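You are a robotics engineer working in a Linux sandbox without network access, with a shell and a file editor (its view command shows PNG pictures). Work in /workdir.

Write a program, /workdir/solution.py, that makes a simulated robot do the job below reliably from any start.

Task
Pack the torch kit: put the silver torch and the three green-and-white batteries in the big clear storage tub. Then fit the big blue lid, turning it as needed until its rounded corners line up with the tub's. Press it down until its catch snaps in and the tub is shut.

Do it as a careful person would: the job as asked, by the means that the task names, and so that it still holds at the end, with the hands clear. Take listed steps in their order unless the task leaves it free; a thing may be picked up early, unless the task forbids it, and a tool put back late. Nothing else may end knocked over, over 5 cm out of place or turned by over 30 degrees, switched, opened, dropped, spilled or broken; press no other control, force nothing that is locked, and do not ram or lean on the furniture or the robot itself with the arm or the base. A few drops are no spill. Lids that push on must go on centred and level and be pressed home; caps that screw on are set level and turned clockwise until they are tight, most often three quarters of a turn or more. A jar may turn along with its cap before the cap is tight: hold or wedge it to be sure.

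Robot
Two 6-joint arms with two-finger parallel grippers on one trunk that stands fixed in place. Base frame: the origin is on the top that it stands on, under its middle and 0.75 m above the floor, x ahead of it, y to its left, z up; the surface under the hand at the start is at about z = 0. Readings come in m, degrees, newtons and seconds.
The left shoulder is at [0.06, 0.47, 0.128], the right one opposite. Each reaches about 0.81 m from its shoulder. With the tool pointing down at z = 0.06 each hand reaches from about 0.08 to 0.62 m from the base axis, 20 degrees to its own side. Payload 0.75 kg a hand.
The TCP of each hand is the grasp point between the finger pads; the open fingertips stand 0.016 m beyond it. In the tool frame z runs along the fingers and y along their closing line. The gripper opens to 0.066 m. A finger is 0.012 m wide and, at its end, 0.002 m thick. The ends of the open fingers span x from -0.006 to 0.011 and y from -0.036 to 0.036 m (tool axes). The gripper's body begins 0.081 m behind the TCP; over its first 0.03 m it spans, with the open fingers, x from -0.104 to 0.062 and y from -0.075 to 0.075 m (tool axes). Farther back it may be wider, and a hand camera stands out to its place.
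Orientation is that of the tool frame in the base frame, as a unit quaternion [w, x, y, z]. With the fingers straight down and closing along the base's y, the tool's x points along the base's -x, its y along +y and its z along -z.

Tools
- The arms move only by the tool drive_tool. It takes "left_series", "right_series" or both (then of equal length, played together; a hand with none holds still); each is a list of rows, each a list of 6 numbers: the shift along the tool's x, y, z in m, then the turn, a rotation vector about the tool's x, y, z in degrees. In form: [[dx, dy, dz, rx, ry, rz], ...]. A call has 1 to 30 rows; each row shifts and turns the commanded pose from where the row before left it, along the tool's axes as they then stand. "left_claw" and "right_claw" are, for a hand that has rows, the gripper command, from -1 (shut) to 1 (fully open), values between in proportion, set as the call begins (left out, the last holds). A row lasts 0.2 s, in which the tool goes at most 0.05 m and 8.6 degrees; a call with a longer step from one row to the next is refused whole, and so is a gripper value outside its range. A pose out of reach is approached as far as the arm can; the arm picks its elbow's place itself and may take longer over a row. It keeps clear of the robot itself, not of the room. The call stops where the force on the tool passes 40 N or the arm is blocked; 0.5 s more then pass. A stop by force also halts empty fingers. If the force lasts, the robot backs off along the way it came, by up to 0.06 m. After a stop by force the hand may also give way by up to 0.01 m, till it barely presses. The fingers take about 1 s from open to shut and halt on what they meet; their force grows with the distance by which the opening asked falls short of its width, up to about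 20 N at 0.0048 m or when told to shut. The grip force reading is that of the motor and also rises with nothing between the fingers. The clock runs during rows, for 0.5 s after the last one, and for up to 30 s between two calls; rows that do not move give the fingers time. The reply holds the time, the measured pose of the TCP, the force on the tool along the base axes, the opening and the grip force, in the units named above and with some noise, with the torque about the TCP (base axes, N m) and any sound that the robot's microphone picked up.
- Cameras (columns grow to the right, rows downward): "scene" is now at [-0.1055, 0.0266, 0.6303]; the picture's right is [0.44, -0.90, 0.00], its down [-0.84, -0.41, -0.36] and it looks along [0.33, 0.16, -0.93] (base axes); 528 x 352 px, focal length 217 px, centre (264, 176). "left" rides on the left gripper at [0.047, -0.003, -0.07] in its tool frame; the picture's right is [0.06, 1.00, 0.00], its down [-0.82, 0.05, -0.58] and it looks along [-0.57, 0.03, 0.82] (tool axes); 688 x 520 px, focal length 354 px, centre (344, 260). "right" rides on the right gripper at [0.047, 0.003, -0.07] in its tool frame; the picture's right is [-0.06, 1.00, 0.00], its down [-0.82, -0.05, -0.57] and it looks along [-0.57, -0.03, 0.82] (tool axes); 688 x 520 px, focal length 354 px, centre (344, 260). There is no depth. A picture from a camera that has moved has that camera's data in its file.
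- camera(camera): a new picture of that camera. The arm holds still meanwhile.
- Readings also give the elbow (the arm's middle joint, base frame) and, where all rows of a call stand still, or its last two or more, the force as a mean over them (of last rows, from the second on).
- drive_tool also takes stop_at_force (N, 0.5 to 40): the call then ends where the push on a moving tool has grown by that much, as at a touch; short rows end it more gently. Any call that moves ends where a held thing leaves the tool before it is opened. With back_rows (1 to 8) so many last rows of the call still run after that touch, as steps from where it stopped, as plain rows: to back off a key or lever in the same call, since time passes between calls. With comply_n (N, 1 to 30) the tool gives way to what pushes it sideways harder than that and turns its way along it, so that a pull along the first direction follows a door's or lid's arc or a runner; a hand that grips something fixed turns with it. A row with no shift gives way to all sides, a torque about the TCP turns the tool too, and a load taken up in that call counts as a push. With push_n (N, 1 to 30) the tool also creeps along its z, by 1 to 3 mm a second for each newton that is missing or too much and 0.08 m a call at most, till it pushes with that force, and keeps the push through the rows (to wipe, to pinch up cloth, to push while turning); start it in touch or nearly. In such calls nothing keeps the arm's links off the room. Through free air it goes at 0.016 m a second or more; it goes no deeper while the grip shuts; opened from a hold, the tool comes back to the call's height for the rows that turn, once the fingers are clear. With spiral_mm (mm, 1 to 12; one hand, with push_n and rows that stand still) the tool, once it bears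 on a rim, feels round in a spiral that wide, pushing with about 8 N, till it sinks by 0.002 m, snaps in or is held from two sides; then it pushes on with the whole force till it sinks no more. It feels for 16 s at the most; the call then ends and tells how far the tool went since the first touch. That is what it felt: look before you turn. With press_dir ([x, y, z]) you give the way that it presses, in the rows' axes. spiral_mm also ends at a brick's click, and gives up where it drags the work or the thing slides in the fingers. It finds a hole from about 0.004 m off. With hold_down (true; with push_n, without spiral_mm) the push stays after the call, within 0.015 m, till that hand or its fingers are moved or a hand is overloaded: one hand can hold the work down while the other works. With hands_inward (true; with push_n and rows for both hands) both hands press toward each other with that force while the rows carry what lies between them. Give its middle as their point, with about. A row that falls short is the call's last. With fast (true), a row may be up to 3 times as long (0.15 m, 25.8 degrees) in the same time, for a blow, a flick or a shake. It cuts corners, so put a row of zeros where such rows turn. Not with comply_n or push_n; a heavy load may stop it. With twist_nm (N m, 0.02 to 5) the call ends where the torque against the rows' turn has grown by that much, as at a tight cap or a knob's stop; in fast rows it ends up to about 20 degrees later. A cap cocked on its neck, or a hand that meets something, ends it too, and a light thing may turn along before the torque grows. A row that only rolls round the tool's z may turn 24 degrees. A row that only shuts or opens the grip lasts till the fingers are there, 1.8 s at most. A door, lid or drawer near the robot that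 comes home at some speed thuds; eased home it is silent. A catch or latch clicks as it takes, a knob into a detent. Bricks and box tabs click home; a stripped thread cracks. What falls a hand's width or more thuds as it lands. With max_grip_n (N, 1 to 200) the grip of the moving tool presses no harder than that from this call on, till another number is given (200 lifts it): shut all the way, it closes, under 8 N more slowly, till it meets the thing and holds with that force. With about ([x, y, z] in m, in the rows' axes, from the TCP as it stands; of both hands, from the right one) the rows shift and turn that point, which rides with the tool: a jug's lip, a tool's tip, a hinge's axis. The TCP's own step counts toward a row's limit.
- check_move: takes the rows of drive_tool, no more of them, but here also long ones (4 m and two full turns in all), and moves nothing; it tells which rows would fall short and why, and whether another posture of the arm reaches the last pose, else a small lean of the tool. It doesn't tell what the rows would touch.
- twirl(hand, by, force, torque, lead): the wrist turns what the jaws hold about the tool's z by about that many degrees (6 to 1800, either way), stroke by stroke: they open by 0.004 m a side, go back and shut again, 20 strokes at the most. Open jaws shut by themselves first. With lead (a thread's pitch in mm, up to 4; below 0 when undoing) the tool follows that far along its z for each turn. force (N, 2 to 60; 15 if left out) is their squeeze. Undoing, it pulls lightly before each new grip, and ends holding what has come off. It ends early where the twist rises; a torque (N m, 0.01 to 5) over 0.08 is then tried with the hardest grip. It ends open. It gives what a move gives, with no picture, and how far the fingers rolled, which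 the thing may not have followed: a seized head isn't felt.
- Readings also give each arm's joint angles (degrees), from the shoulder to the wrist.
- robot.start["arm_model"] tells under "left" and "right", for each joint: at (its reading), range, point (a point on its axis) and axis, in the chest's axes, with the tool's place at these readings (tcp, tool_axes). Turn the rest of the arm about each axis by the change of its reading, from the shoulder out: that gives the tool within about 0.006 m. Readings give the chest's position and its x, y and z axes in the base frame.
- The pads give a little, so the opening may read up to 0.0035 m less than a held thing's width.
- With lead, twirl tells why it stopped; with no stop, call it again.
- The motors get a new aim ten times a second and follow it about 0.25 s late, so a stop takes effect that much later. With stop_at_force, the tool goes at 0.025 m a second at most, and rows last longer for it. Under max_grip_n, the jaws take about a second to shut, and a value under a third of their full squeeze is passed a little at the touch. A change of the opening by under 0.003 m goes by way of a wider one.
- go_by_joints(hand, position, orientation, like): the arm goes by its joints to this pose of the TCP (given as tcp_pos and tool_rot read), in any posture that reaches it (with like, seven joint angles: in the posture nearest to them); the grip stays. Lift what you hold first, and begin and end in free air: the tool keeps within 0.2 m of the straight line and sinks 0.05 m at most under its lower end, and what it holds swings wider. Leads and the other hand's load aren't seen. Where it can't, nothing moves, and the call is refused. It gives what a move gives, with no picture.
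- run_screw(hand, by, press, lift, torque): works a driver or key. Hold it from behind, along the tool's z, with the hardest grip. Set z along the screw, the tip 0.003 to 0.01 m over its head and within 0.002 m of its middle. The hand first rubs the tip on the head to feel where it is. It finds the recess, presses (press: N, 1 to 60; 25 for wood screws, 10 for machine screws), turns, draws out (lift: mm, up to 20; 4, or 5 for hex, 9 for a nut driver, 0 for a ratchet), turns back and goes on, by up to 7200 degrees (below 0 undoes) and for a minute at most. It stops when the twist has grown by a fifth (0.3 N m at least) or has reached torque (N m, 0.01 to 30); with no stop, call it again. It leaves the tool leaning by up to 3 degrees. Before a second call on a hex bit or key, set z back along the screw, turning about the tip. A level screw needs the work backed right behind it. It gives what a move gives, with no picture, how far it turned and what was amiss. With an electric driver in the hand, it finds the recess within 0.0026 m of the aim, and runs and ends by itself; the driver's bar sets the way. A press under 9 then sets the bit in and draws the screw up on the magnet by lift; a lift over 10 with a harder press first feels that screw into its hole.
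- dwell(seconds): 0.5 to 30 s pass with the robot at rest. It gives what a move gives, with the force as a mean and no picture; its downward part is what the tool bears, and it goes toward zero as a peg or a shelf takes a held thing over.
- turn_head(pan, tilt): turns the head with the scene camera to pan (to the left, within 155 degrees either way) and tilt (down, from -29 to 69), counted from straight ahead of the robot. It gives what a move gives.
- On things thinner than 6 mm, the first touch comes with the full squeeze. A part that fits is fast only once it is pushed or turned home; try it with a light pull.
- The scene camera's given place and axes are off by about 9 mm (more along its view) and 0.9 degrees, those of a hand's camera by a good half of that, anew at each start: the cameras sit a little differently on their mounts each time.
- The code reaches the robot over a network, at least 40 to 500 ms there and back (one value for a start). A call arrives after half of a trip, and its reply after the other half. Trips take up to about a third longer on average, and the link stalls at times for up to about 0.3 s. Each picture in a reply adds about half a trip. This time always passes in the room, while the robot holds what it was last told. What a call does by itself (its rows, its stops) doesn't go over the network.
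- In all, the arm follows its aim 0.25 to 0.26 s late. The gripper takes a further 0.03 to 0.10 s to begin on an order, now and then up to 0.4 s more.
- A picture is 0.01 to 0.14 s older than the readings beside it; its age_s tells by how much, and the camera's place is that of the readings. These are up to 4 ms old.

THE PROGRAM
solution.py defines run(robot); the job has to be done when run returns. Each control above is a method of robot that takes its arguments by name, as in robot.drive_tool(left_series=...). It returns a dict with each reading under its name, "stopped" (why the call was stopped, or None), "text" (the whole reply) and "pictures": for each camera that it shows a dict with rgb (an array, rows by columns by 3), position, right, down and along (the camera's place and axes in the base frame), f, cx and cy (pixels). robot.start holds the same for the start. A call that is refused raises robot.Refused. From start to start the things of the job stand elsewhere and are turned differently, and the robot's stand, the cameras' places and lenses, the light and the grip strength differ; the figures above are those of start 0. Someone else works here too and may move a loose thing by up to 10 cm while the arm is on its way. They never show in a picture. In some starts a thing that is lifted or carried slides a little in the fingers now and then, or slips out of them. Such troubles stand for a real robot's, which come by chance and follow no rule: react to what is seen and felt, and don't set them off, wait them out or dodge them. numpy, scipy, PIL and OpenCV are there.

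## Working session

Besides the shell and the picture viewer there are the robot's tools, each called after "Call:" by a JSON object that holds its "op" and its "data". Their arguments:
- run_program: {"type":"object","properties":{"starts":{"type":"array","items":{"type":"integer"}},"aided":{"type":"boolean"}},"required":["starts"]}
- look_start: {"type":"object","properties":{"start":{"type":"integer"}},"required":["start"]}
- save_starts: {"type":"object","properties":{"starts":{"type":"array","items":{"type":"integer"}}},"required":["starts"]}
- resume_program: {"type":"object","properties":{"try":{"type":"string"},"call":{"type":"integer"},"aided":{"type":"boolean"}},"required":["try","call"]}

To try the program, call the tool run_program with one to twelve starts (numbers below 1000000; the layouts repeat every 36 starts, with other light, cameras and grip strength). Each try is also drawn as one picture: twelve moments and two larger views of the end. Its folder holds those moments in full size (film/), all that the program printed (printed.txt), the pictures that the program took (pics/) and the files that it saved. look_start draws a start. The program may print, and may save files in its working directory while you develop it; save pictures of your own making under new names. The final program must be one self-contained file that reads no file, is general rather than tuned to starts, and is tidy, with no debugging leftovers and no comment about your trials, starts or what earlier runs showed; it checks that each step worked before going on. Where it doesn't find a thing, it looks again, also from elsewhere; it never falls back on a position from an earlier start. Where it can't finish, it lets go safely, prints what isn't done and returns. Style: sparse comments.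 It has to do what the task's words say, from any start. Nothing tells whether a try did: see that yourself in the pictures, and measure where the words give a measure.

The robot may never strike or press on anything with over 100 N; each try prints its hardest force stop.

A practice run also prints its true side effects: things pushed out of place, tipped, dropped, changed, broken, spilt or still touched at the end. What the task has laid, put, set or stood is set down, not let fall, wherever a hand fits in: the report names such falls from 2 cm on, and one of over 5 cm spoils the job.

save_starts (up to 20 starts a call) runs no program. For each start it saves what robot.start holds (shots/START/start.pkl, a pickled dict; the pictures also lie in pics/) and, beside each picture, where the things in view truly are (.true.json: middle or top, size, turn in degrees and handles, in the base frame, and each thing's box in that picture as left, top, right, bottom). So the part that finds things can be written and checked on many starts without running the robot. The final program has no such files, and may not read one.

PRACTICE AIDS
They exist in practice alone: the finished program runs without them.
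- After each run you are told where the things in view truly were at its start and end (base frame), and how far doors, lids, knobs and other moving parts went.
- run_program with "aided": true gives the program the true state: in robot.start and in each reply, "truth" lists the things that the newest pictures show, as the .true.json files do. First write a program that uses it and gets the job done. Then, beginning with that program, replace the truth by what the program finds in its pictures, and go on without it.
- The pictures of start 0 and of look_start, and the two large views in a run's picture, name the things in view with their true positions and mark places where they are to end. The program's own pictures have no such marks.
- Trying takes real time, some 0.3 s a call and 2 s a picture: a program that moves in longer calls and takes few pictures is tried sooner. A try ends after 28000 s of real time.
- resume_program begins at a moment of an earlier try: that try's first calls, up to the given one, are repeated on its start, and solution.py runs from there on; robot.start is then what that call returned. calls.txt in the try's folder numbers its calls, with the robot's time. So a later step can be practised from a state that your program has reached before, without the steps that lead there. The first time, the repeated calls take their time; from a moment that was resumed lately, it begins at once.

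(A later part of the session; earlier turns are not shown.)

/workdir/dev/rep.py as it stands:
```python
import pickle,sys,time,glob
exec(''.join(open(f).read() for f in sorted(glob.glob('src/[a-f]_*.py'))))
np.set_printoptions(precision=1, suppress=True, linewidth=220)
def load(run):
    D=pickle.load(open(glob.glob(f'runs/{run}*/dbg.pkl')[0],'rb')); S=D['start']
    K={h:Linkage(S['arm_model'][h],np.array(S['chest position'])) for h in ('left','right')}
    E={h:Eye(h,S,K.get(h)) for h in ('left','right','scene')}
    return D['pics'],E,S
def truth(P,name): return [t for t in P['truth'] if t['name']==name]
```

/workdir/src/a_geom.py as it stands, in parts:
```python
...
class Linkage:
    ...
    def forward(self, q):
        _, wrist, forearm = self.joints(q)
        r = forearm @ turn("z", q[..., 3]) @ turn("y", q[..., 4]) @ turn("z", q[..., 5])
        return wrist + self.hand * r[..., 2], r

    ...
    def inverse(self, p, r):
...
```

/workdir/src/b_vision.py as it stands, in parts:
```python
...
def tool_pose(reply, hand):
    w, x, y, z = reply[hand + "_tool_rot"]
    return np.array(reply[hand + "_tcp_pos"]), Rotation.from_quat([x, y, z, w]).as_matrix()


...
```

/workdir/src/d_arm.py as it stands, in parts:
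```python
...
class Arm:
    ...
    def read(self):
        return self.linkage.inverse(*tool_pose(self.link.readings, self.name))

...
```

View /workdir/runs/018_start2/film.png

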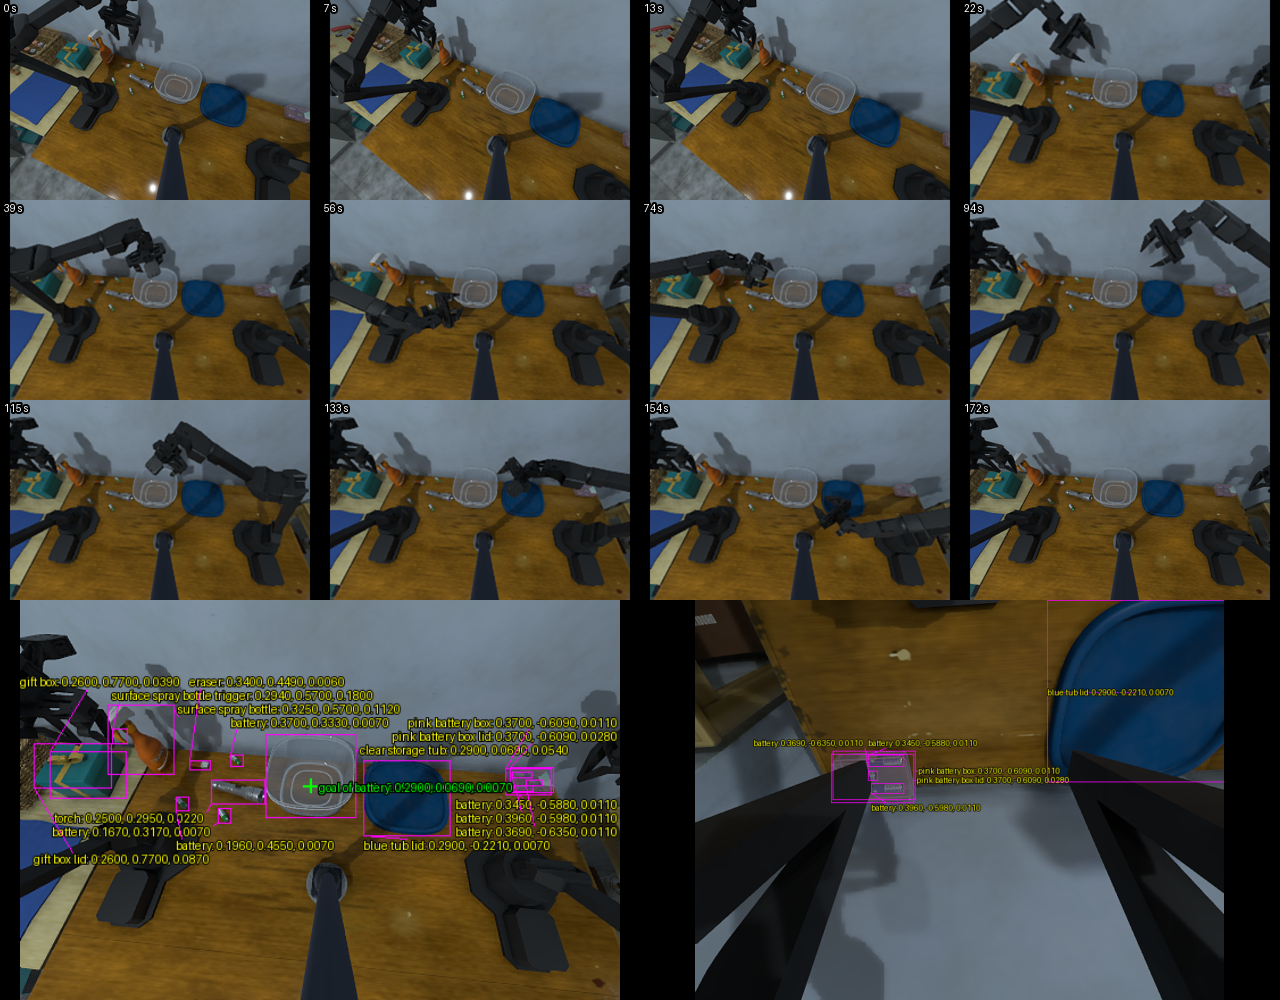

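Call:
{"op": "run_program", "data": {"starts": [2,6], "aided": true}}

```text
start 2: the program ran to its end; ended at 224 s after 58 calls; force stops 0; side effects: none; picture: runs/019_start2/film.png
truly, at the start (base frame, m): torch middle [0.25, 0.295, 0.022], turned -103.0 degrees; clear storage tub middle [0.29, 0.069, 0.054], turned -90.0 degrees; battery middle [0.167, 0.317, 0.007], turned -136.0 degrees; battery middle [0.37, 0.333, 0.007], turned -126.0 degrees; battery middle [0.196, 0.455, 0.007], turned -127.0 degrees; surface spray bottle trigger middle [0.294, 0.57, 0.18], turned to -0.0 degrees (shut 0.0, open 20.0); eraser middle [0.34, 0.449, 0.006], turned -90.0 degrees; surface spray bottle middle [0.325, 0.57, 0.112], turned 0.0 degrees; pink battery box lid middle [0.37, -0.609, 0.028], turned to -0.0 degrees (shut 0.0, open 110.0); battery middle [0.345, -0.588, 0.011], turned -90.0 degrees; battery middle [0.396, -0.598, 0.011], turned -89.0 degrees; pink battery box middle [0.37, -0.609, 0.011], turned -90.0 degrees; battery middle [0.369, -0.635, 0.011], turned -93.0 degrees; blue tub lid middle [0.29, -0.221, 0.007], turned -90.0 degrees
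truly, at the end (base frame, m): torch middle [0.25, 0.295, 0.022], turned -103.0 degrees; clear storage tub middle [0.237, 0.076, 0.054], turned -90.0 degrees; battery middle [0.167, 0.317, 0.007], turned -136.0 degrees; battery middle [0.37, 0.333, 0.007], turned -126.0 degrees; battery middle [0.196, 0.455, 0.007], turned -127.0 degrees; surface spray bottle trigger middle [0.294, 0.57, 0.18], turned to -0.0 degrees (shut 0.0, open 20.0); surface spray bottle middle [0.325, 0.57, 0.112], turned 0.0 degrees; eraser middle [0.34, 0.449, 0.006], turned -90.0 degrees; battery middle [0.345, -0.588, 0.011], turned -90.0 degrees; pink battery box lid middle [0.37, -0.609, 0.028], turned to -0.0 degrees (shut 0.0, open 110.0); pink battery box middle [0.37, -0.609, 0.011], turned -90.0 degrees; gift box lid middle [0.26, 0.77, 0.087], turned -84.0 degrees; battery middle [0.396, -0.598, 0.011], turned -89.0 degrees; battery middle [0.369, -0.635, 0.011], turned -93.0 degrees; blue tub lid middle [0.29, -0.221, 0.007], turned -90.0 degrees; gift box middle [0.26, 0.77, 0.039], turned -84.0 degrees
truly, parts that move: surface spray bottle trigger turns from 0 (shut) to 20 (open) degrees: -0 at the start, -0 to -0 on the way, -0 at the end; pink battery box lid turns from 0 (shut) to 110 (open) degrees: -0 at the start, -0 to -0 on the way, -0 at the end
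[  6.9    7 #4] find tub at [288.  68.  -0.] err [-1.7 -0.7 -0. ] yaw 0.7 sc 148.00
[ 12.2   14 #8] survey tub at [288.  68.  -0.] err [-1.7 -0.7 -0. ] yaw 0.7 sc 148.00 wall 0.425 [(4, array([312., 552.])), (12, array([334., 440.])), (4, array([315., 560.])), (12, array([339., 435.]))]
Not done: the tub was moved while it served as a target
[223.0  264 #58] end

start 6: the program ran to its end; ended at 17 s after 3 calls; force stops 0; side effects: none; picture: runs/019_start6/film.png
truly, at the start (base frame, m): torch middle [0.231, 0.139, 0.022], turned 47.0 degrees; clear storage tub middle [0.29, -0.08, 0.054], turned -90.0 degrees; battery middle [0.108, 0.202, 0.007], turned -67.0 degrees; battery middle [0.271, 0.286, 0.007], turned 160.0 degrees; battery middle [0.17, 0.259, 0.007], turned -30.0 degrees; eraser middle [0.34, 0.3, 0.006], turned -90.0 degrees; surface spray bottle middle [0.325, 0.57, 0.112], turned 0.0 degrees; blue tub lid middle [0.29, -0.37, 0.007], turned -90.0 degrees
truly, at the end (base frame, m): torch middle [0.231, 0.139, 0.022], turned 47.0 degrees; clear storage tub middle [0.29, -0.08, 0.054], turned -90.0 degrees; battery middle [0.108, 0.202, 0.007], turned -67.0 degrees; battery middle [0.271, 0.286, 0.007], turned 160.0 degrees; battery middle [0.17, 0.259, 0.007], turned -30.0 degrees; surface spray bottle middle [0.325, 0.57, 0.112], turned 0.0 degrees; blue tub lid middle [0.29, -0.37, 0.007], turned -90.0 degrees; battery middle [0.344, -0.588, 0.011], turned -90.0 degrees; pink battery box lid middle [0.37, -0.61, 0.028], turned to -0.0 degrees (shut 0.0, open 110.0); eraser middle [0.34, 0.3, 0.006], turned -90.0 degrees; pink battery box middle [0.37, -0.61, 0.011], turned -90.0 degrees; battery middle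 [0.369, -0.635, 0.011], turned -93.0 degrees; battery middle [0.396, -0.598, 0.011], turned -89.0 degrees; gift box middle [0.26, 0.77, 0.039], turned -84.0 degrees
truly, parts that move: pink battery box lid turns from 0 (shut) to 110 (open) degrees: -0 at the start, -0 to -0 on the way, -0 at the end
[ 16.5   14 #3] drive trouble the right arm fell short aim [ -0.2 -33.7 100.4  -0.2 108.3  -0.3] read [ -3.5 -33.9 100.3   0.8 107.8  -2.8] rows 17 pos [ 184.4 -474.7  303.7]
Not done: the right arm fell short
[ 16.5   14 #3] end
```

```bash
cd /workdir; cat > dev/t1.py <<'E'
exec(open('dev/rep.py').read())
D=pickle.load(open('runs/019_start2/dbg.pkl','rb')); Ps,E,S=load('019_start2')
for P in Ps: print(P['n'],P['cam'],[(t['centre'],t['yaw']) for t in truth(P,'clear storage tub')],end='; ')
print()
for r in D['plays']:
    K=E[r['arm']].linkage; a=K.forward(r['aims'][-1]); b=K.forward(r['after'])
    print(r['n'],r['arm'],len(r['aims'])-1,'t %.0f'%r['t'],'aim-read',np.degrees(r['aims'][-1]-r['after']),(a[0]-b[0])*1e3,'pos',(b[0]*1e3).round(),r['F'])
E
python dev/t1.py
```

```text
4 scene [([0.29, 0.069, 0.054], -90.0)]; 6 scene [([0.29, 0.069, 0.054], -90.0)]; 8 scene [([0.29, 0.069, 0.054], -90.0)]; 10 scene [([0.29, 0.069, 0.054], -90.0)]; 12 left [([0.29, 0.069, 0.054], -90.0)]; 14 left [([0.29, 0.069, 0.054], -90.0)]; 16 left [([0.29, 0.069, 0.054], -90.0)]; 18 left [([0.29, 0.069, 0.054], -90.0)]; 21 left [([0.237, 0.076, 0.054], -90.0)]; 23 left [([0.237, 0.076, 0.054], -90.0)]; 25 left [([0.237, 0.076, 0.054], -90.0)]; 28 left [([0.237, 0.076, 0.054], -90.0)]; 30 left [([0.237, 0.076, 0.054], -90.0)]; 32 left [([0.237, 0.076, 0.054], -90.0)]; 34 left [([0.237, 0.076, 0.054], -90.0)]; 36 left [([0.237, 0.076, 0.054], -90.0)]; 40 right [([0.237, 0.076, 0.054], -90.0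)]; 42 right [([0.237, 0.076, 0.054], -90.0)]; 44 right [([0.237, 0.076, 0.054], -90.0)]; 46 right [([0.237, 0.076, 0.054], -90.0)]; 49 right [([0.237, 0.076, 0.054], -90.0)]; 52 right [([0.237, 0.076, 0.054], -90.0)]; 54 right [([0.237, 0.076, 0.054], -90.0)]; 58 scene [([0.237, 0.076, 0.054], -90.0)]; 
1 left 11 t 3 aim-read [-1.  -0.5  0.4  0.6  0.3 -1.1] [-3.1 -0.1 -1. ] pos [186. 470. 303.] [6.6, -2.1, 8.7]
2 right 8 t 5 aim-read [ 0.6 -0.6  0.6 -0.1 -0.4  0.7] [-1.4  1.  -1.8] pos [ 187. -471.  304.] [6.4, -2.2, 8.9]
11 left 22 t 21 aim-read [-0.3  0.5 -0.7 -0.5 -0.1 -0.2] [-0.1 -4.4  1.8] pos [268. 177. 333.] [-6.4, 7.8, -7.2]
13 left 30 t 31 aim-read [ 0.2  0.3 -0.1 -0.1  0.3  0.2] [ 0.7  0.4 -1. ] pos [255. 178. 312.] [-8.1, 7.7, -9.8]
15 left 26 t 39 aim-read [ 0.1 -0.   0.2 -0.3 -0.3  0.4] [ 0.1 -0.1 -1.2] pos [280.  98. 245.] [-3.4, 6.6, -2.2]
17 left 15 t 45 aim-read [-0.2 -1.7  0.4 -0.4 -0.2  0. ] [-1.2  3.6  5.5] pos [138. 156. 211.] [-2.5, -13.9, 1.9]
19 left 30 t 55 aim-read [-0.1 -0.4  0.6 -0.2 -0.2  0.7] [-0.6  2.7 -1.9] pos [154. 143. 161.] [-1.8, -10.8, 0.0]
20 left 1 t 56 aim-read [-0.3  0.9  0.6 -0.3 -0.1 -0.1] [-1.9  2.2 -8.6] pos [153. 144. 159.] [0.6, -1.4, 4.6]
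22 left 21 t 64 aim-read [-0.2 -0.7 -0.6  0.6 -0.4 -0.9] [ 0.8 -0.4  8.9] pos [229. 191. 269.] [-1.4, -1.4, -5.9]
24 left 26 t 73 aim-read [-0.3  0.6  0.7  0.1 -0.5 -0.8] [-1.4 -0.2 -7.2] pos [256. 196. 197.] [-0.9, -0.9, 5.1]
26 left 30 t 82 aim-read [ 0.2 -0.5  0.3 -0.4  0.4  0.9] [-1.9  1.7 -0. ] pos [202. 222. 220.] [7.7, -7.3, 5.2]
27 left 2 t 84 aim-read [ 0.3  0.2 -0.2 -0.4  0.2  0.7] [ 0.8 -0.3  0.4] pos [200. 222. 220.] [1.2, -1.5, 0.3]
29 left 30 t 94 aim-read [ 0.  -0.3  0.4  1.2 -0.4 -1.2] [ 0.9  2.2 -1.9] pos [213. 216. 199.] [4.8, -6.3, 4.5]
31 left 12 t 100 aim-read [ 0.2  0.7 -0.4 -0.   0.5  0. ] [ 1.7 -0.6 -1. ] pos [284. 219. 170.] [-8.1, 1.2, 0.6]
33 left 30 t 112 aim-read [-0.1 -0.7 -0.5  0.3 -0.2  0.1] [ 1.  -0.1  4.6] pos [251. 246. 191.] [-2.3, -2.5, -7.5]
35 left 16 t 122 aim-read [-0.5 -0.4 -0.6  0.4 -0.3 -0.5] [-0.2 -1.   3.4] pos [252. 292. 288.] [-0.1, -2.8, -7.9]
37 left 29 t 133 aim-read [-1.5 -0.2 -0.2  0.8  0.  -1.1] [-0.7 -0.6  1.2] pos [178. 459. 301.] [1.5, 1.1, -5.6]
38 right 30 t 141 aim-read [ 0.1 -0.4  0.2  0.8 -0.8  0.2] [-2.5  2.1  4. ] pos [241. -21. 276.] [-6.4, -15.0, -8.3]
39 right 2 t 143 aim-read [ 0.1 -0.2 -0.   0.3 -0.  -0.1] [-1.9  0.1  2.4] pos [233.  -8. 275.] [-8.5, -15.9, -9.6]
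41 right 28 t 153 aim-read [-0.  -0.6  0.7 -0.1  0.  -0.5] [ 0.  -3.   1.8] pos [178.  16. 282.] [-4.1, -20.6, -12.6]
43 right 25 t 162 aim-read [-0.2 -3.   1.6 -0.  -0.7 -0.3] [-0.1 -9.5 17.8] pos [200.  -1. 306.] [-0.3, -5.3, -11.6]
45 right 18 t 170 aim-read [ 0.1 -0.4  0.2 -0.5 -0.1  0.1] [-0.4 -1.2  2.5] pos [267. -28. 272.] [8.2, 15.4, 5.5]
47 right 30 t 180 aim-read [ 0.7  0.   0.  -0.6  0.1  1.3] [-2.8  0.9 -1.3] pos [ 243. -129.  304.] [10.1, 12.8, 6.9]
48 right 2 t 181 aim-read [ 0.3  0.9 -0.3 -0.3 -0.4 -0. ] [ 1.8  4.  -4.2] pos [ 240. -128.  303.] [0.1, 0.4, -0.7]
50 right 30 t 194 aim-read [ 0.3  1.6  0.1 -0.1 -0.7  0.1] [  2.6   2.9 -11.7] pos [ 235. -100.  239.] [2.0, 1.7, 5.0]
51 right 4 t 196 aim-read [ 0.3  0.5  0.3 -0.  -0.6  0. ] [-0.   0.9 -5.8] pos [ 266. -100.  216.] [1.4, 1.3, 6.9]
53 right 21 t 206 aim-read [ 0.2 -0.6 -0.2 -0.4  0.5  0.2] [-3.4 -0.   4. ] pos [ 294. -184.  252.] [11.0, 7.5, 0.5]
55 right 30 t 217 aim-read [ 1.   0.  -1.6 -0.7  0.1 -0. ] [2.1 1.5 7.9] pos [ 238. -360.  273.] [2.5, 2.6, -8.3]
56 right 20 t 222 aim-read [ 0.9  0.4 -0.3 -0.5  0.3  0.5] [0.3 0.4 0.5] pos [ 180. -464.  306.] [3.5, 2.0, -6.4]
```

```bash
cd /workdir; cat > dev/t1.py <<'E'
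exec(open('dev/rep.py').read())
run=sys.argv[1]
D=pickle.load(open(glob.glob(f'runs/{run}*/dbg.pkl')[0],'rb')); Ps,E,S=load(run)
real={h:tool_pose(S,h) for h in('left','right')}
for r in D['plays']:
    K=E[r['arm']].linkage; p,R=K.forward(r['aims']); p0,R0=real[r['arm']]
    G=R0@R[0].T; real[r['arm']]=(p0+G@(p[-1]-p[0]),G@R[-1]); q=K.inverse(*real[r['arm']])
    n=min(4,len(p)-1)
    print(r['n'],r['arm'][0],'slack',np.degrees(q-r['after']),'assumed',np.degrees(r['aims'][-1]-r['after']),'last',np.degrees(r['aims'][-1]-r['aims'][-1-n]),'q',np.degrees(r['after']).round())
E
python dev/t1.py 019_start2; grep -h "commanded pose" -r runs/0*/printed.txt | head -3; grep -l "as much" runs/*/* 2>/dev/null | head
```

```text
1 l slack [-1.  -0.5  0.4  0.6  0.3 -1.1] assumed [-1.  -0.5  0.4  0.6  0.3 -1.1] last [10.6 -7.5  4.3 -0.   1.5 10.6] q [  1. -33. 100.  -1. 108.   1.]
2 r slack [ 0.6 -0.6  0.6 -0.1 -0.4  0.7] assumed [ 0.6 -0.6  0.6 -0.1 -0.4  0.7] last [ -0.  -12.4  10.1   0.1  -0.4   0.1] q [ -1. -33. 100.   0. 108.  -0.]
11 l slack [-0.4  0.7 -0.8 -0.2 -0.2 -0.4] assumed [-0.3  0.5 -0.7 -0.5 -0.1 -0.2] last [-3.9  2.8 -2.  -1.8 -2.2 -9.3] q [ -43.   -2.   78.  -21.   82. -106.]
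13 l slack [ 0.   0.5 -0.6 -0.2  0.3  0. ] assumed [ 0.2  0.3 -0.1 -0.1  0.3  0.2] last [-0.3  0.3 -0.3  0.5  0.6  5.2] q [-50.   5.  71. -10.  95.   2.]
15 l slack [ 0.1  0.3 -0.4 -0.3 -0.1  0.3] assumed [ 0.1 -0.   0.2 -0.3 -0.3  0.4] last [-0.7  0.9 -0.3  0.9 -0.5  5.6] q [-62.  20.  65.   5.  86.  90.]
17 l slack [-0.1 -1.5 -0.1 -0.4 -0.3  0.2] assumed [-0.2 -1.7  0.4 -0.4 -0.2  0. ] last [ -7.4  -3.4   7.2   7.9  -1.  -11. ] q [-104.    2.  106.   50.   81.   27.]
19 l slack [-0.  -1.1  0.2 -0.4 -0.4  0.8] assumed [-0.1 -0.4  0.6 -0.2 -0.2  0.7] last [ 0.1 -0.1  1.1  1.1 -1.4  6.5] q [-102.    0.  123.   67.   60.  125.]
20 l slack [-0.3  0.1  0.4 -0.5 -0.3  0.4] assumed [-0.3  0.9  0.6 -0.3 -0.1 -0.1] last [-0.5  1.4  0.3 -0.3  0.2  0.7] q [-102.    0.  123.   67.   60.  126.]
22 l slack [ 0.3 -0.7 -0.9 -0.4 -0.   0.1] assumed [-0.2 -0.7 -0.6  0.6 -0.4 -0.9] last [ 4.2 -1.9 -1.4 -6.5 -0.8  2.9] q [-58. -19. 108.  -2.  52. 157.]
24 l slack [ 0.1  0.5  0.3 -0.4 -0.2 -0.6] assumed [-0.3  0.6  0.7  0.1 -0.5 -0.8] last [ 0.5  0.4  0.5 -0.6 -0.6 -5.6] q [-50. -13. 116. -12.  43.  70.]
26 l slack [ 0.4 -0.6  0.1 -0.7  0.5  0.4] assumed [ 0.2 -0.5  0.3 -0.4  0.4  0.9] last [ 0.2 -1.1  0.6 -1.1  0.4 -9.2] q [-47. -27. 123. -25.  48. -43.]
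27 l slack [ 0.6  0.1 -0.3 -1.   0.4  0.8] assumed [ 0.3  0.2 -0.2 -0.4  0.2  0.7] last [-0.1  0.6 -0.4 -0.3  0.2 -0.7] q [-48. -27. 123. -26.  48. -45.]
29 l slack [ 0.2 -0.3  0.3 -0.  -0.3 -0.2] assumed [ 0.  -0.3  0.4  1.2 -0.4 -1.2] last [-0.2 -0.2  0.7 -0.1 -1.4 -5.5] q [ -53.  -31.  137.  -29.   20. -157.]
31 l slack [ 0.4  0.6 -0.4 -0.2  0.6 -0.1] assumed [ 0.2  0.7 -0.4 -0.   0.5  0. ] last [  7.6   5.7  -1.  -14.    6.9  10.5] q [ -23.   -9.  133.  -83.   46. -116.]
33 l slack [ 0.1 -0.7 -0.5  0.1  0.1  0.1] assumed [-0.1 -0.7 -0.5  0.3 -0.2  0.1] last [ 0.4 -0.3 -0.1  0.7  0.8  5.1] q [-15. -14. 131. -68.  63. -12.]
35 l slack [-0.2 -0.3 -0.8  0.2 -0.  -0.4] assumed [-0.5 -0.4 -0.6  0.4 -0.3 -0.5] last [  1.9  -0.4  -2.9   1.5   4.1 -10.8] q [ -2. -17. 112. -58.  90. -80.]
37 l slack [-1.3 -0.  -0.6  0.7  0.2 -0.8] assumed [-1.5 -0.2 -0.2  0.8  0.  -1.1] last [ 0.1 -0.9 -0.6  2.8  1.   4.1] q [  1. -34. 101.  -4. 109.  -0.]
38 r slack [ 0.  -0.2 -0.1  0.8 -0.7  0.3] assumed [ 0.1 -0.4  0.2  0.8 -0.8  0.2] last [ 7.7  6.6 -3.7  1.3 -6.6 13.7] q [ 64.  18.  66.  11.  70. 130.]
39 r slack [ 0.1 -0.  -0.4  0.9 -0.4 -0.1] assumed [ 0.1 -0.2 -0.   0.3 -0.  -0.1] last [ 1.2  1.1 -0.6  0.8 -1.5  2.2] q [ 65.  19.  65.  12.  68. 132.]
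41 r slack [-0.1 -0.1 -0.6  0.4  0.1 -0.3] assumed [-0.  -0.6  0.7 -0.1  0.  -0.5] last [ 0.7  0.9 -1.8 -0.8  1.8 -4.8] q [ 78.  37.  32.  -3. 101.  46.]
43 r slack [-0.4 -2.6  0.7  0.6 -0.7 -0.3] assumed [-0.2 -3.   1.6 -0.  -0.7 -0.3] last [-0.  -0.2 -0.2 -0.5  0.3 -6.7] q [ 78.  37.  28. -11. 105. -52.]
45 r slack [-0.4 -2.   0.3  0.9 -0.3 -0.6] assumed [ 0.1 -0.4  0.2 -0.5 -0.1  0.1] last [-2.3 -2.   4.4  3.1 -4.1 -9.2] q [  59.   21.   63.   14.   72. -125.]
47 r slack [-0.4 -1.4  0.3  0.9  0.2  0.1] assumed [ 0.7  0.   0.  -0.6  0.1  1.3] last [-0.8 -1.3  1.3  1.1  0.6  9.1] q [ 48.   4.  79.  28.  80. -15.]
48 r slack [-0.3 -0.5 -0.   0.8 -0.2 -0.2] assumed [ 0.3  0.9 -0.3 -0.3 -0.4 -0. ] last [ 0.6  0.9 -0.3 -0.4 -0.4  2.2] q [ 49.   4.  79.  27.  80. -13.]
50 r slack [ 0.   0.4  0.5  0.9 -0.4 -0.1] assumed [ 0.3  1.6  0.1 -0.1 -0.7  0.1] last [-0.4  0.1  1.7  2.6 -1.3  5. ] q [ 42.   5. 104.  66.  61.  63.]
51 r slack [ 0.   0.2  0.7  1.1 -0.7 -0.2] assumed [ 0.3  0.5  0.3 -0.  -0.6  0. ] last [-1.9  2.4  0.9  0.6 -5.5  3.2] q [ 40.   7. 105.  66.  56.  66.]
53 r slack [-0.1 -1.   0.4  0.6  0.1  0.1] assumed [ 0.2 -0.6 -0.2 -0.4  0.5  0.2] last [-1.3 -1.2  0.6 -0.1  0.4  7.3] q [ 25.  -5. 112.  66.  60. 143.]
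55 r slack [ 0.2 -0.5 -1.  -0.   0.2 -0. ] assumed [ 1.   0.  -1.6 -0.7  0.1 -0. ] last [ -2.9  -3.3  -1.4  -7.5   5.7 -17.3] q [  8. -24. 105.  25.  92.  47.]
56 r slack [ 0.4 -0.1 -0.7 -0.1  0.3  0.1] assumed [ 0.9  0.4 -0.3 -0.5  0.3  0.5] last [-0.5 -0.5 -0.2 -1.2  0.9 -2.7] q [ -1. -34. 100.   2. 109.  -5.]
right t 15.1 cmd [ 0.2197 -0.3862  0.006 ] err mm [ 2.8  3.1 10.3] rot [ 1.  -0.9  0.1] F [-0.8, -0.2, 0.2] w 0.0003 g 1.2 stop stopped in row 2 (right hand): the force on the tool passed its limit at 50 N (the readings are from after the stop); the commanded pose is now the measured one pics []
right t 28.4 cmd [ 0.197  -0.3023 -0.0011] err mm [ 4.8  3.2 21.1] rot [ 1.3 -1.4  0.1] F [-2.1, -2.5, 7.5] w 0.0 g 0.0 stop stopped in row 2 (right hand): the force on the tool passed its limit at 54 N (the readings are from after the stop); the commanded pose is now the measured one pics []
right t 31.5 cmd [ 0.197  -0.3023 -0.0131] err mm [ 7.   5.6 33.3] rot [ 2.2 -1.9  0.2] F [-2.1, -1.1, 8.6] w 0.0 g 0.0 stop stopped in row 2 (right hand): the force on the tool passed its limit at 56 N (the readings are from after the stop); the commanded pose is now the measured one pics []
runs/006_start1/printed.txt
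runs/007_start1/calls.pkl
runs/007_start1/log.pkl
runs/007_start1/solution.py
runs/008_start2/calls.pkl
runs/008_start2/solution.py
runs/009_start2/calls.pkl
runs/009_start2/log.pkl
runs/009_start2/solution.py
runs/010_start2/calls.pkl
```

```bash
cd /workdir && ls && wc -l src/*.py dev/*.py && cat src/a_geom.py
```

```text
dev
mk.sh
pics
runs
shots
solution.py
src
start0
   155 src/a_geom.py
   356 src/b_vision.py
   127 src/c_room.py
   206 src/d_arm.py
    85 src/e_plan.py
   305 src/f_job.py
    80 dev/ba.py
    73 dev/ba2.py
    27 dev/col.py
    10 dev/crop.py
    23 dev/db.py
    68 dev/dbg.py
    29 dev/e1.py
    67 dev/e10.py
    33 dev/e11.py
    24 dev/e2.py
    34 dev/e3.py
    33 dev/e4.py
    35 dev/e5.py
    52 dev/e6.py
    38 dev/e7.py
    33 dev/e8.py
    28 dev/e9.py
    29 dev/fit0.py
    21 dev/hand.py
    30 dev/kin0.py
    13 dev/lay.py
    11 dev/mont.py
    44 dev/off.py
    21 dev/ov.py
    15 dev/ov2.py
    15 dev/rect.py
     9 dev/rep.py
    15 dev/selfc.py
    34 dev/selfc2.py
    19 dev/selfc3.py
     9 dev/t1.py
    10 dev/t2.py
    24 dev/t_cal.py
    18 dev/t_cal2.py
    20 dev/t_scene.py
    19 dev/t_self.py
    12 dev/t_wall.py
    63 dev/xlib.py
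  2372 total
"""Packs a torch and three batteries into a clear tub, then fits its lid and presses it shut."""
import re
from collections import Counter
from dataclasses import dataclass, replace
from functools import cached_property
from typing import Callable

import cv2
import numpy as np
from scipy import ndimage, optimize
from scipy.spatial import cKDTree
from scipy.spatial.distance import cdist
from scipy.spatial.transform import Rotation

rad = np.radians
UP = np.array([0.0, 0.0, 1.0])
DOWN = np.diag([-1.0, 1.0, -1.0])

# Tub and lid are rounded squares; their rings are given as (half width, height).
SQUARENESS = 3.1
TUB_RINGS = ((0.1206, 0.1085), (0.1206, 0.095), (0.0947, 0.0037), (0.0639, 0.0031))
LID_RINGS = ((0.1285, 0.0), (0.1285, 0.005), (0.125, 0.014))
TUB_TOP, TUB_FLOOR = 0.1085, 0.004
LID_SEAT, LID_TOP, LID_PANEL, LID_RIM = 0.100, 0.014, 0.004, 0.120


# ---------------------------------------------------------------- geometry

def turn(axis, angle):
    """Rotation matrices about x, y or z for any array of angles."""
    angle = np.asarray(angle, float)
    k = "xyz".index(axis)
    i, j = (k + 1) % 3, (k + 2) % 3
    m = np.zeros(angle.shape + (3, 3))
    m[..., k, k] = 1
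    m[..., i, i] = m[..., j, j] = np.cos(angle)
    m[..., j, i] = np.sin(angle)
    m[..., i, j] = -np.sin(angle)
    return m


def attitude(yaw, roll=0.0, pitch=0.0):
    """Tool pointing down, turned by yaw, leaned across its jaws by roll and along them by pitch."""
    return turn("z", yaw) @ DOWN @ turn("x", roll) @ turn("y", pitch)


def rotvec(m):
    return Rotation.from_matrix(m).as_rotvec()


def matrix(v):
    return Rotation.from_rotvec(v).as_matrix()


def wrap(angle, period=2 * np.pi):
    return (angle + period / 2) % period - period / 2


def norm(v):
    return np.linalg.norm(v, axis=-1)


def heading(angle):
    return np.stack([np.cos(angle), np.sin(angle), np.zeros_like(angle, float)], -1)


def grid(*values):
    return [g.ravel() for g in np.meshgrid(*values, indexing="ij")]


def to_segment(points, a, b):
    ab = b - a
    t = np.clip(((points - a) * ab).sum(-1) / ((ab * ab).sum(-1) + 1e-12), 0, 1)
    return norm(points - a - t[..., None] * ab)


def ramp(value, low, high):
    return np.clip((value - low) / (high - low), 0, 1)


def girth(x, y):
    """Half width of the rounded square that passes through a point."""
    return (np.abs(x) ** SQUARENESS + np.abs(y) ** SQUARENESS) ** (1 / SQUARENESS)


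def ring(half, z, count=120):
    out = heading((np.arange(count) + 0.5) * 2 * np.pi / count)
    return out * (half / girth(out[:, 0], out[:, 1]))[:, None] + z * UP


def yaw_of(r):
    return np.arctan2(r[..., 1, 0], r[..., 0, 0])


def line(p0, r0, p1, r1, shares):
    """Poses along the straight way between two poses."""
    shares = np.asarray(shares, float)[:, None]
    return p0 + shares * (p1 - p0), r0 @ matrix(shares * rotvec(r0.T @ r1))


class Linkage:
    """Kinematics of one arm. Angles: azimuth, upper arm, elbow, forearm roll, wrist bend, tool roll."""

    def __init__(self, model, chest):
        used = [0, 1, 3, 4, 5, 6]
        points = np.array(model["point"])[used] + chest
        tcp = np.array(model["tcp"]) + chest
        self.shoulder = points[1]
        self.upper = norm(points[2] - points[1])
        self.fore = norm(points[4] - points[2])
        self.hand = norm(tcp - points[4])
        q = self.inverse(tcp, np.array(model["tool_axes"]).T)
        sign = np.sign((self.axes(q) * np.array(model["axis"])[used]).sum(-1))
        travel = rad(np.array(model["range"])[used] - np.array(model["at"])[used, None])
        ends = q[:, None] + sign[:, None] * travel
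        self.low, self.high = ends.min(1) + rad(3), ends.max(1) - rad(3)
        self.low[2], self.low[4] = rad(22), rad(15)

    def joints(self, q):
        plane = turn("z", q[..., 0])
        elbow = self.shoulder + self.upper * (plane @ turn("y", q[..., 1]))[..., 2]
        forearm = plane @ turn("y", q[..., 1] + q[..., 2])
        return elbow, elbow + self.fore * forearm[..., 2], forearm

    def forward(self, q):
        _, wrist, forearm = self.joints(q)
        r = forearm @ turn("z", q[..., 3]) @ turn("y", q[..., 4]) @ turn("z", q[..., 5])
        return wrist + self.hand * r[..., 2], r

    def axes(self, q):
        forearm = self.joints(q)[2]
        bend = forearm @ turn("z", q[3])
        return np.array([UP, forearm[:, 1], forearm[:, 1], forearm[:, 2], bend[:, 1], self.forward(q)[1][:, 2]])

    def inverse(self, p, r):
        w = p - self.hand * r[..., 2] - self.shoulder
        azimuth = np.arctan2(w[..., 1], w[..., 0])
        cos = ((w * w).sum(-1) - self.upper ** 2 - self.fore ** 2) / (2 * self.upper * self.fore)
        elbow = np.arccos(np.clip(cos, -1, 1))
        upper = np.arctan2(norm(w[..., :2]), w[..., 2]) - np.arctan2(
            self.fore * np.sin(elbow), self.upper + self.fore * np.cos(elbow))
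        m = np.swapaxes(turn("z", azimuth) @ turn("y", upper + elbow), -1, -2) @ r
        return np.stack([azimuth, upper, elbow, np.arctan2(m[..., 1, 2], m[..., 0, 2]),
                         np.arccos(np.clip(m[..., 2, 2], -1, 1)), np.arctan2(m[..., 2, 1], -m[..., 2, 0])], -1)

    def links(self, q):
        """Points along the outer half of the upper arm and along the forearm."""
        elbow, wrist, _ = (part[:, None] for part in self.joints(q))
        shares = np.arange(0, 1, 0.2)[:, None]
        return np.concatenate([elbow + (self.shoulder - elbow) * shares[1:3], elbow + (wrist - elbow) * shares], 1)

    def spare(self, q):
        """The angle left to the nearest limit; the wrist also has to stay ahead of the first axis."""
        ahead = self.upper * np.sin(q[..., 1]) + self.fore * np.sin(q[..., 1] + q[..., 2])
        return np.minimum(np.minimum(q - self.low, self.high - q).min(-1), (ahead - 0.07) / self.fore)
```

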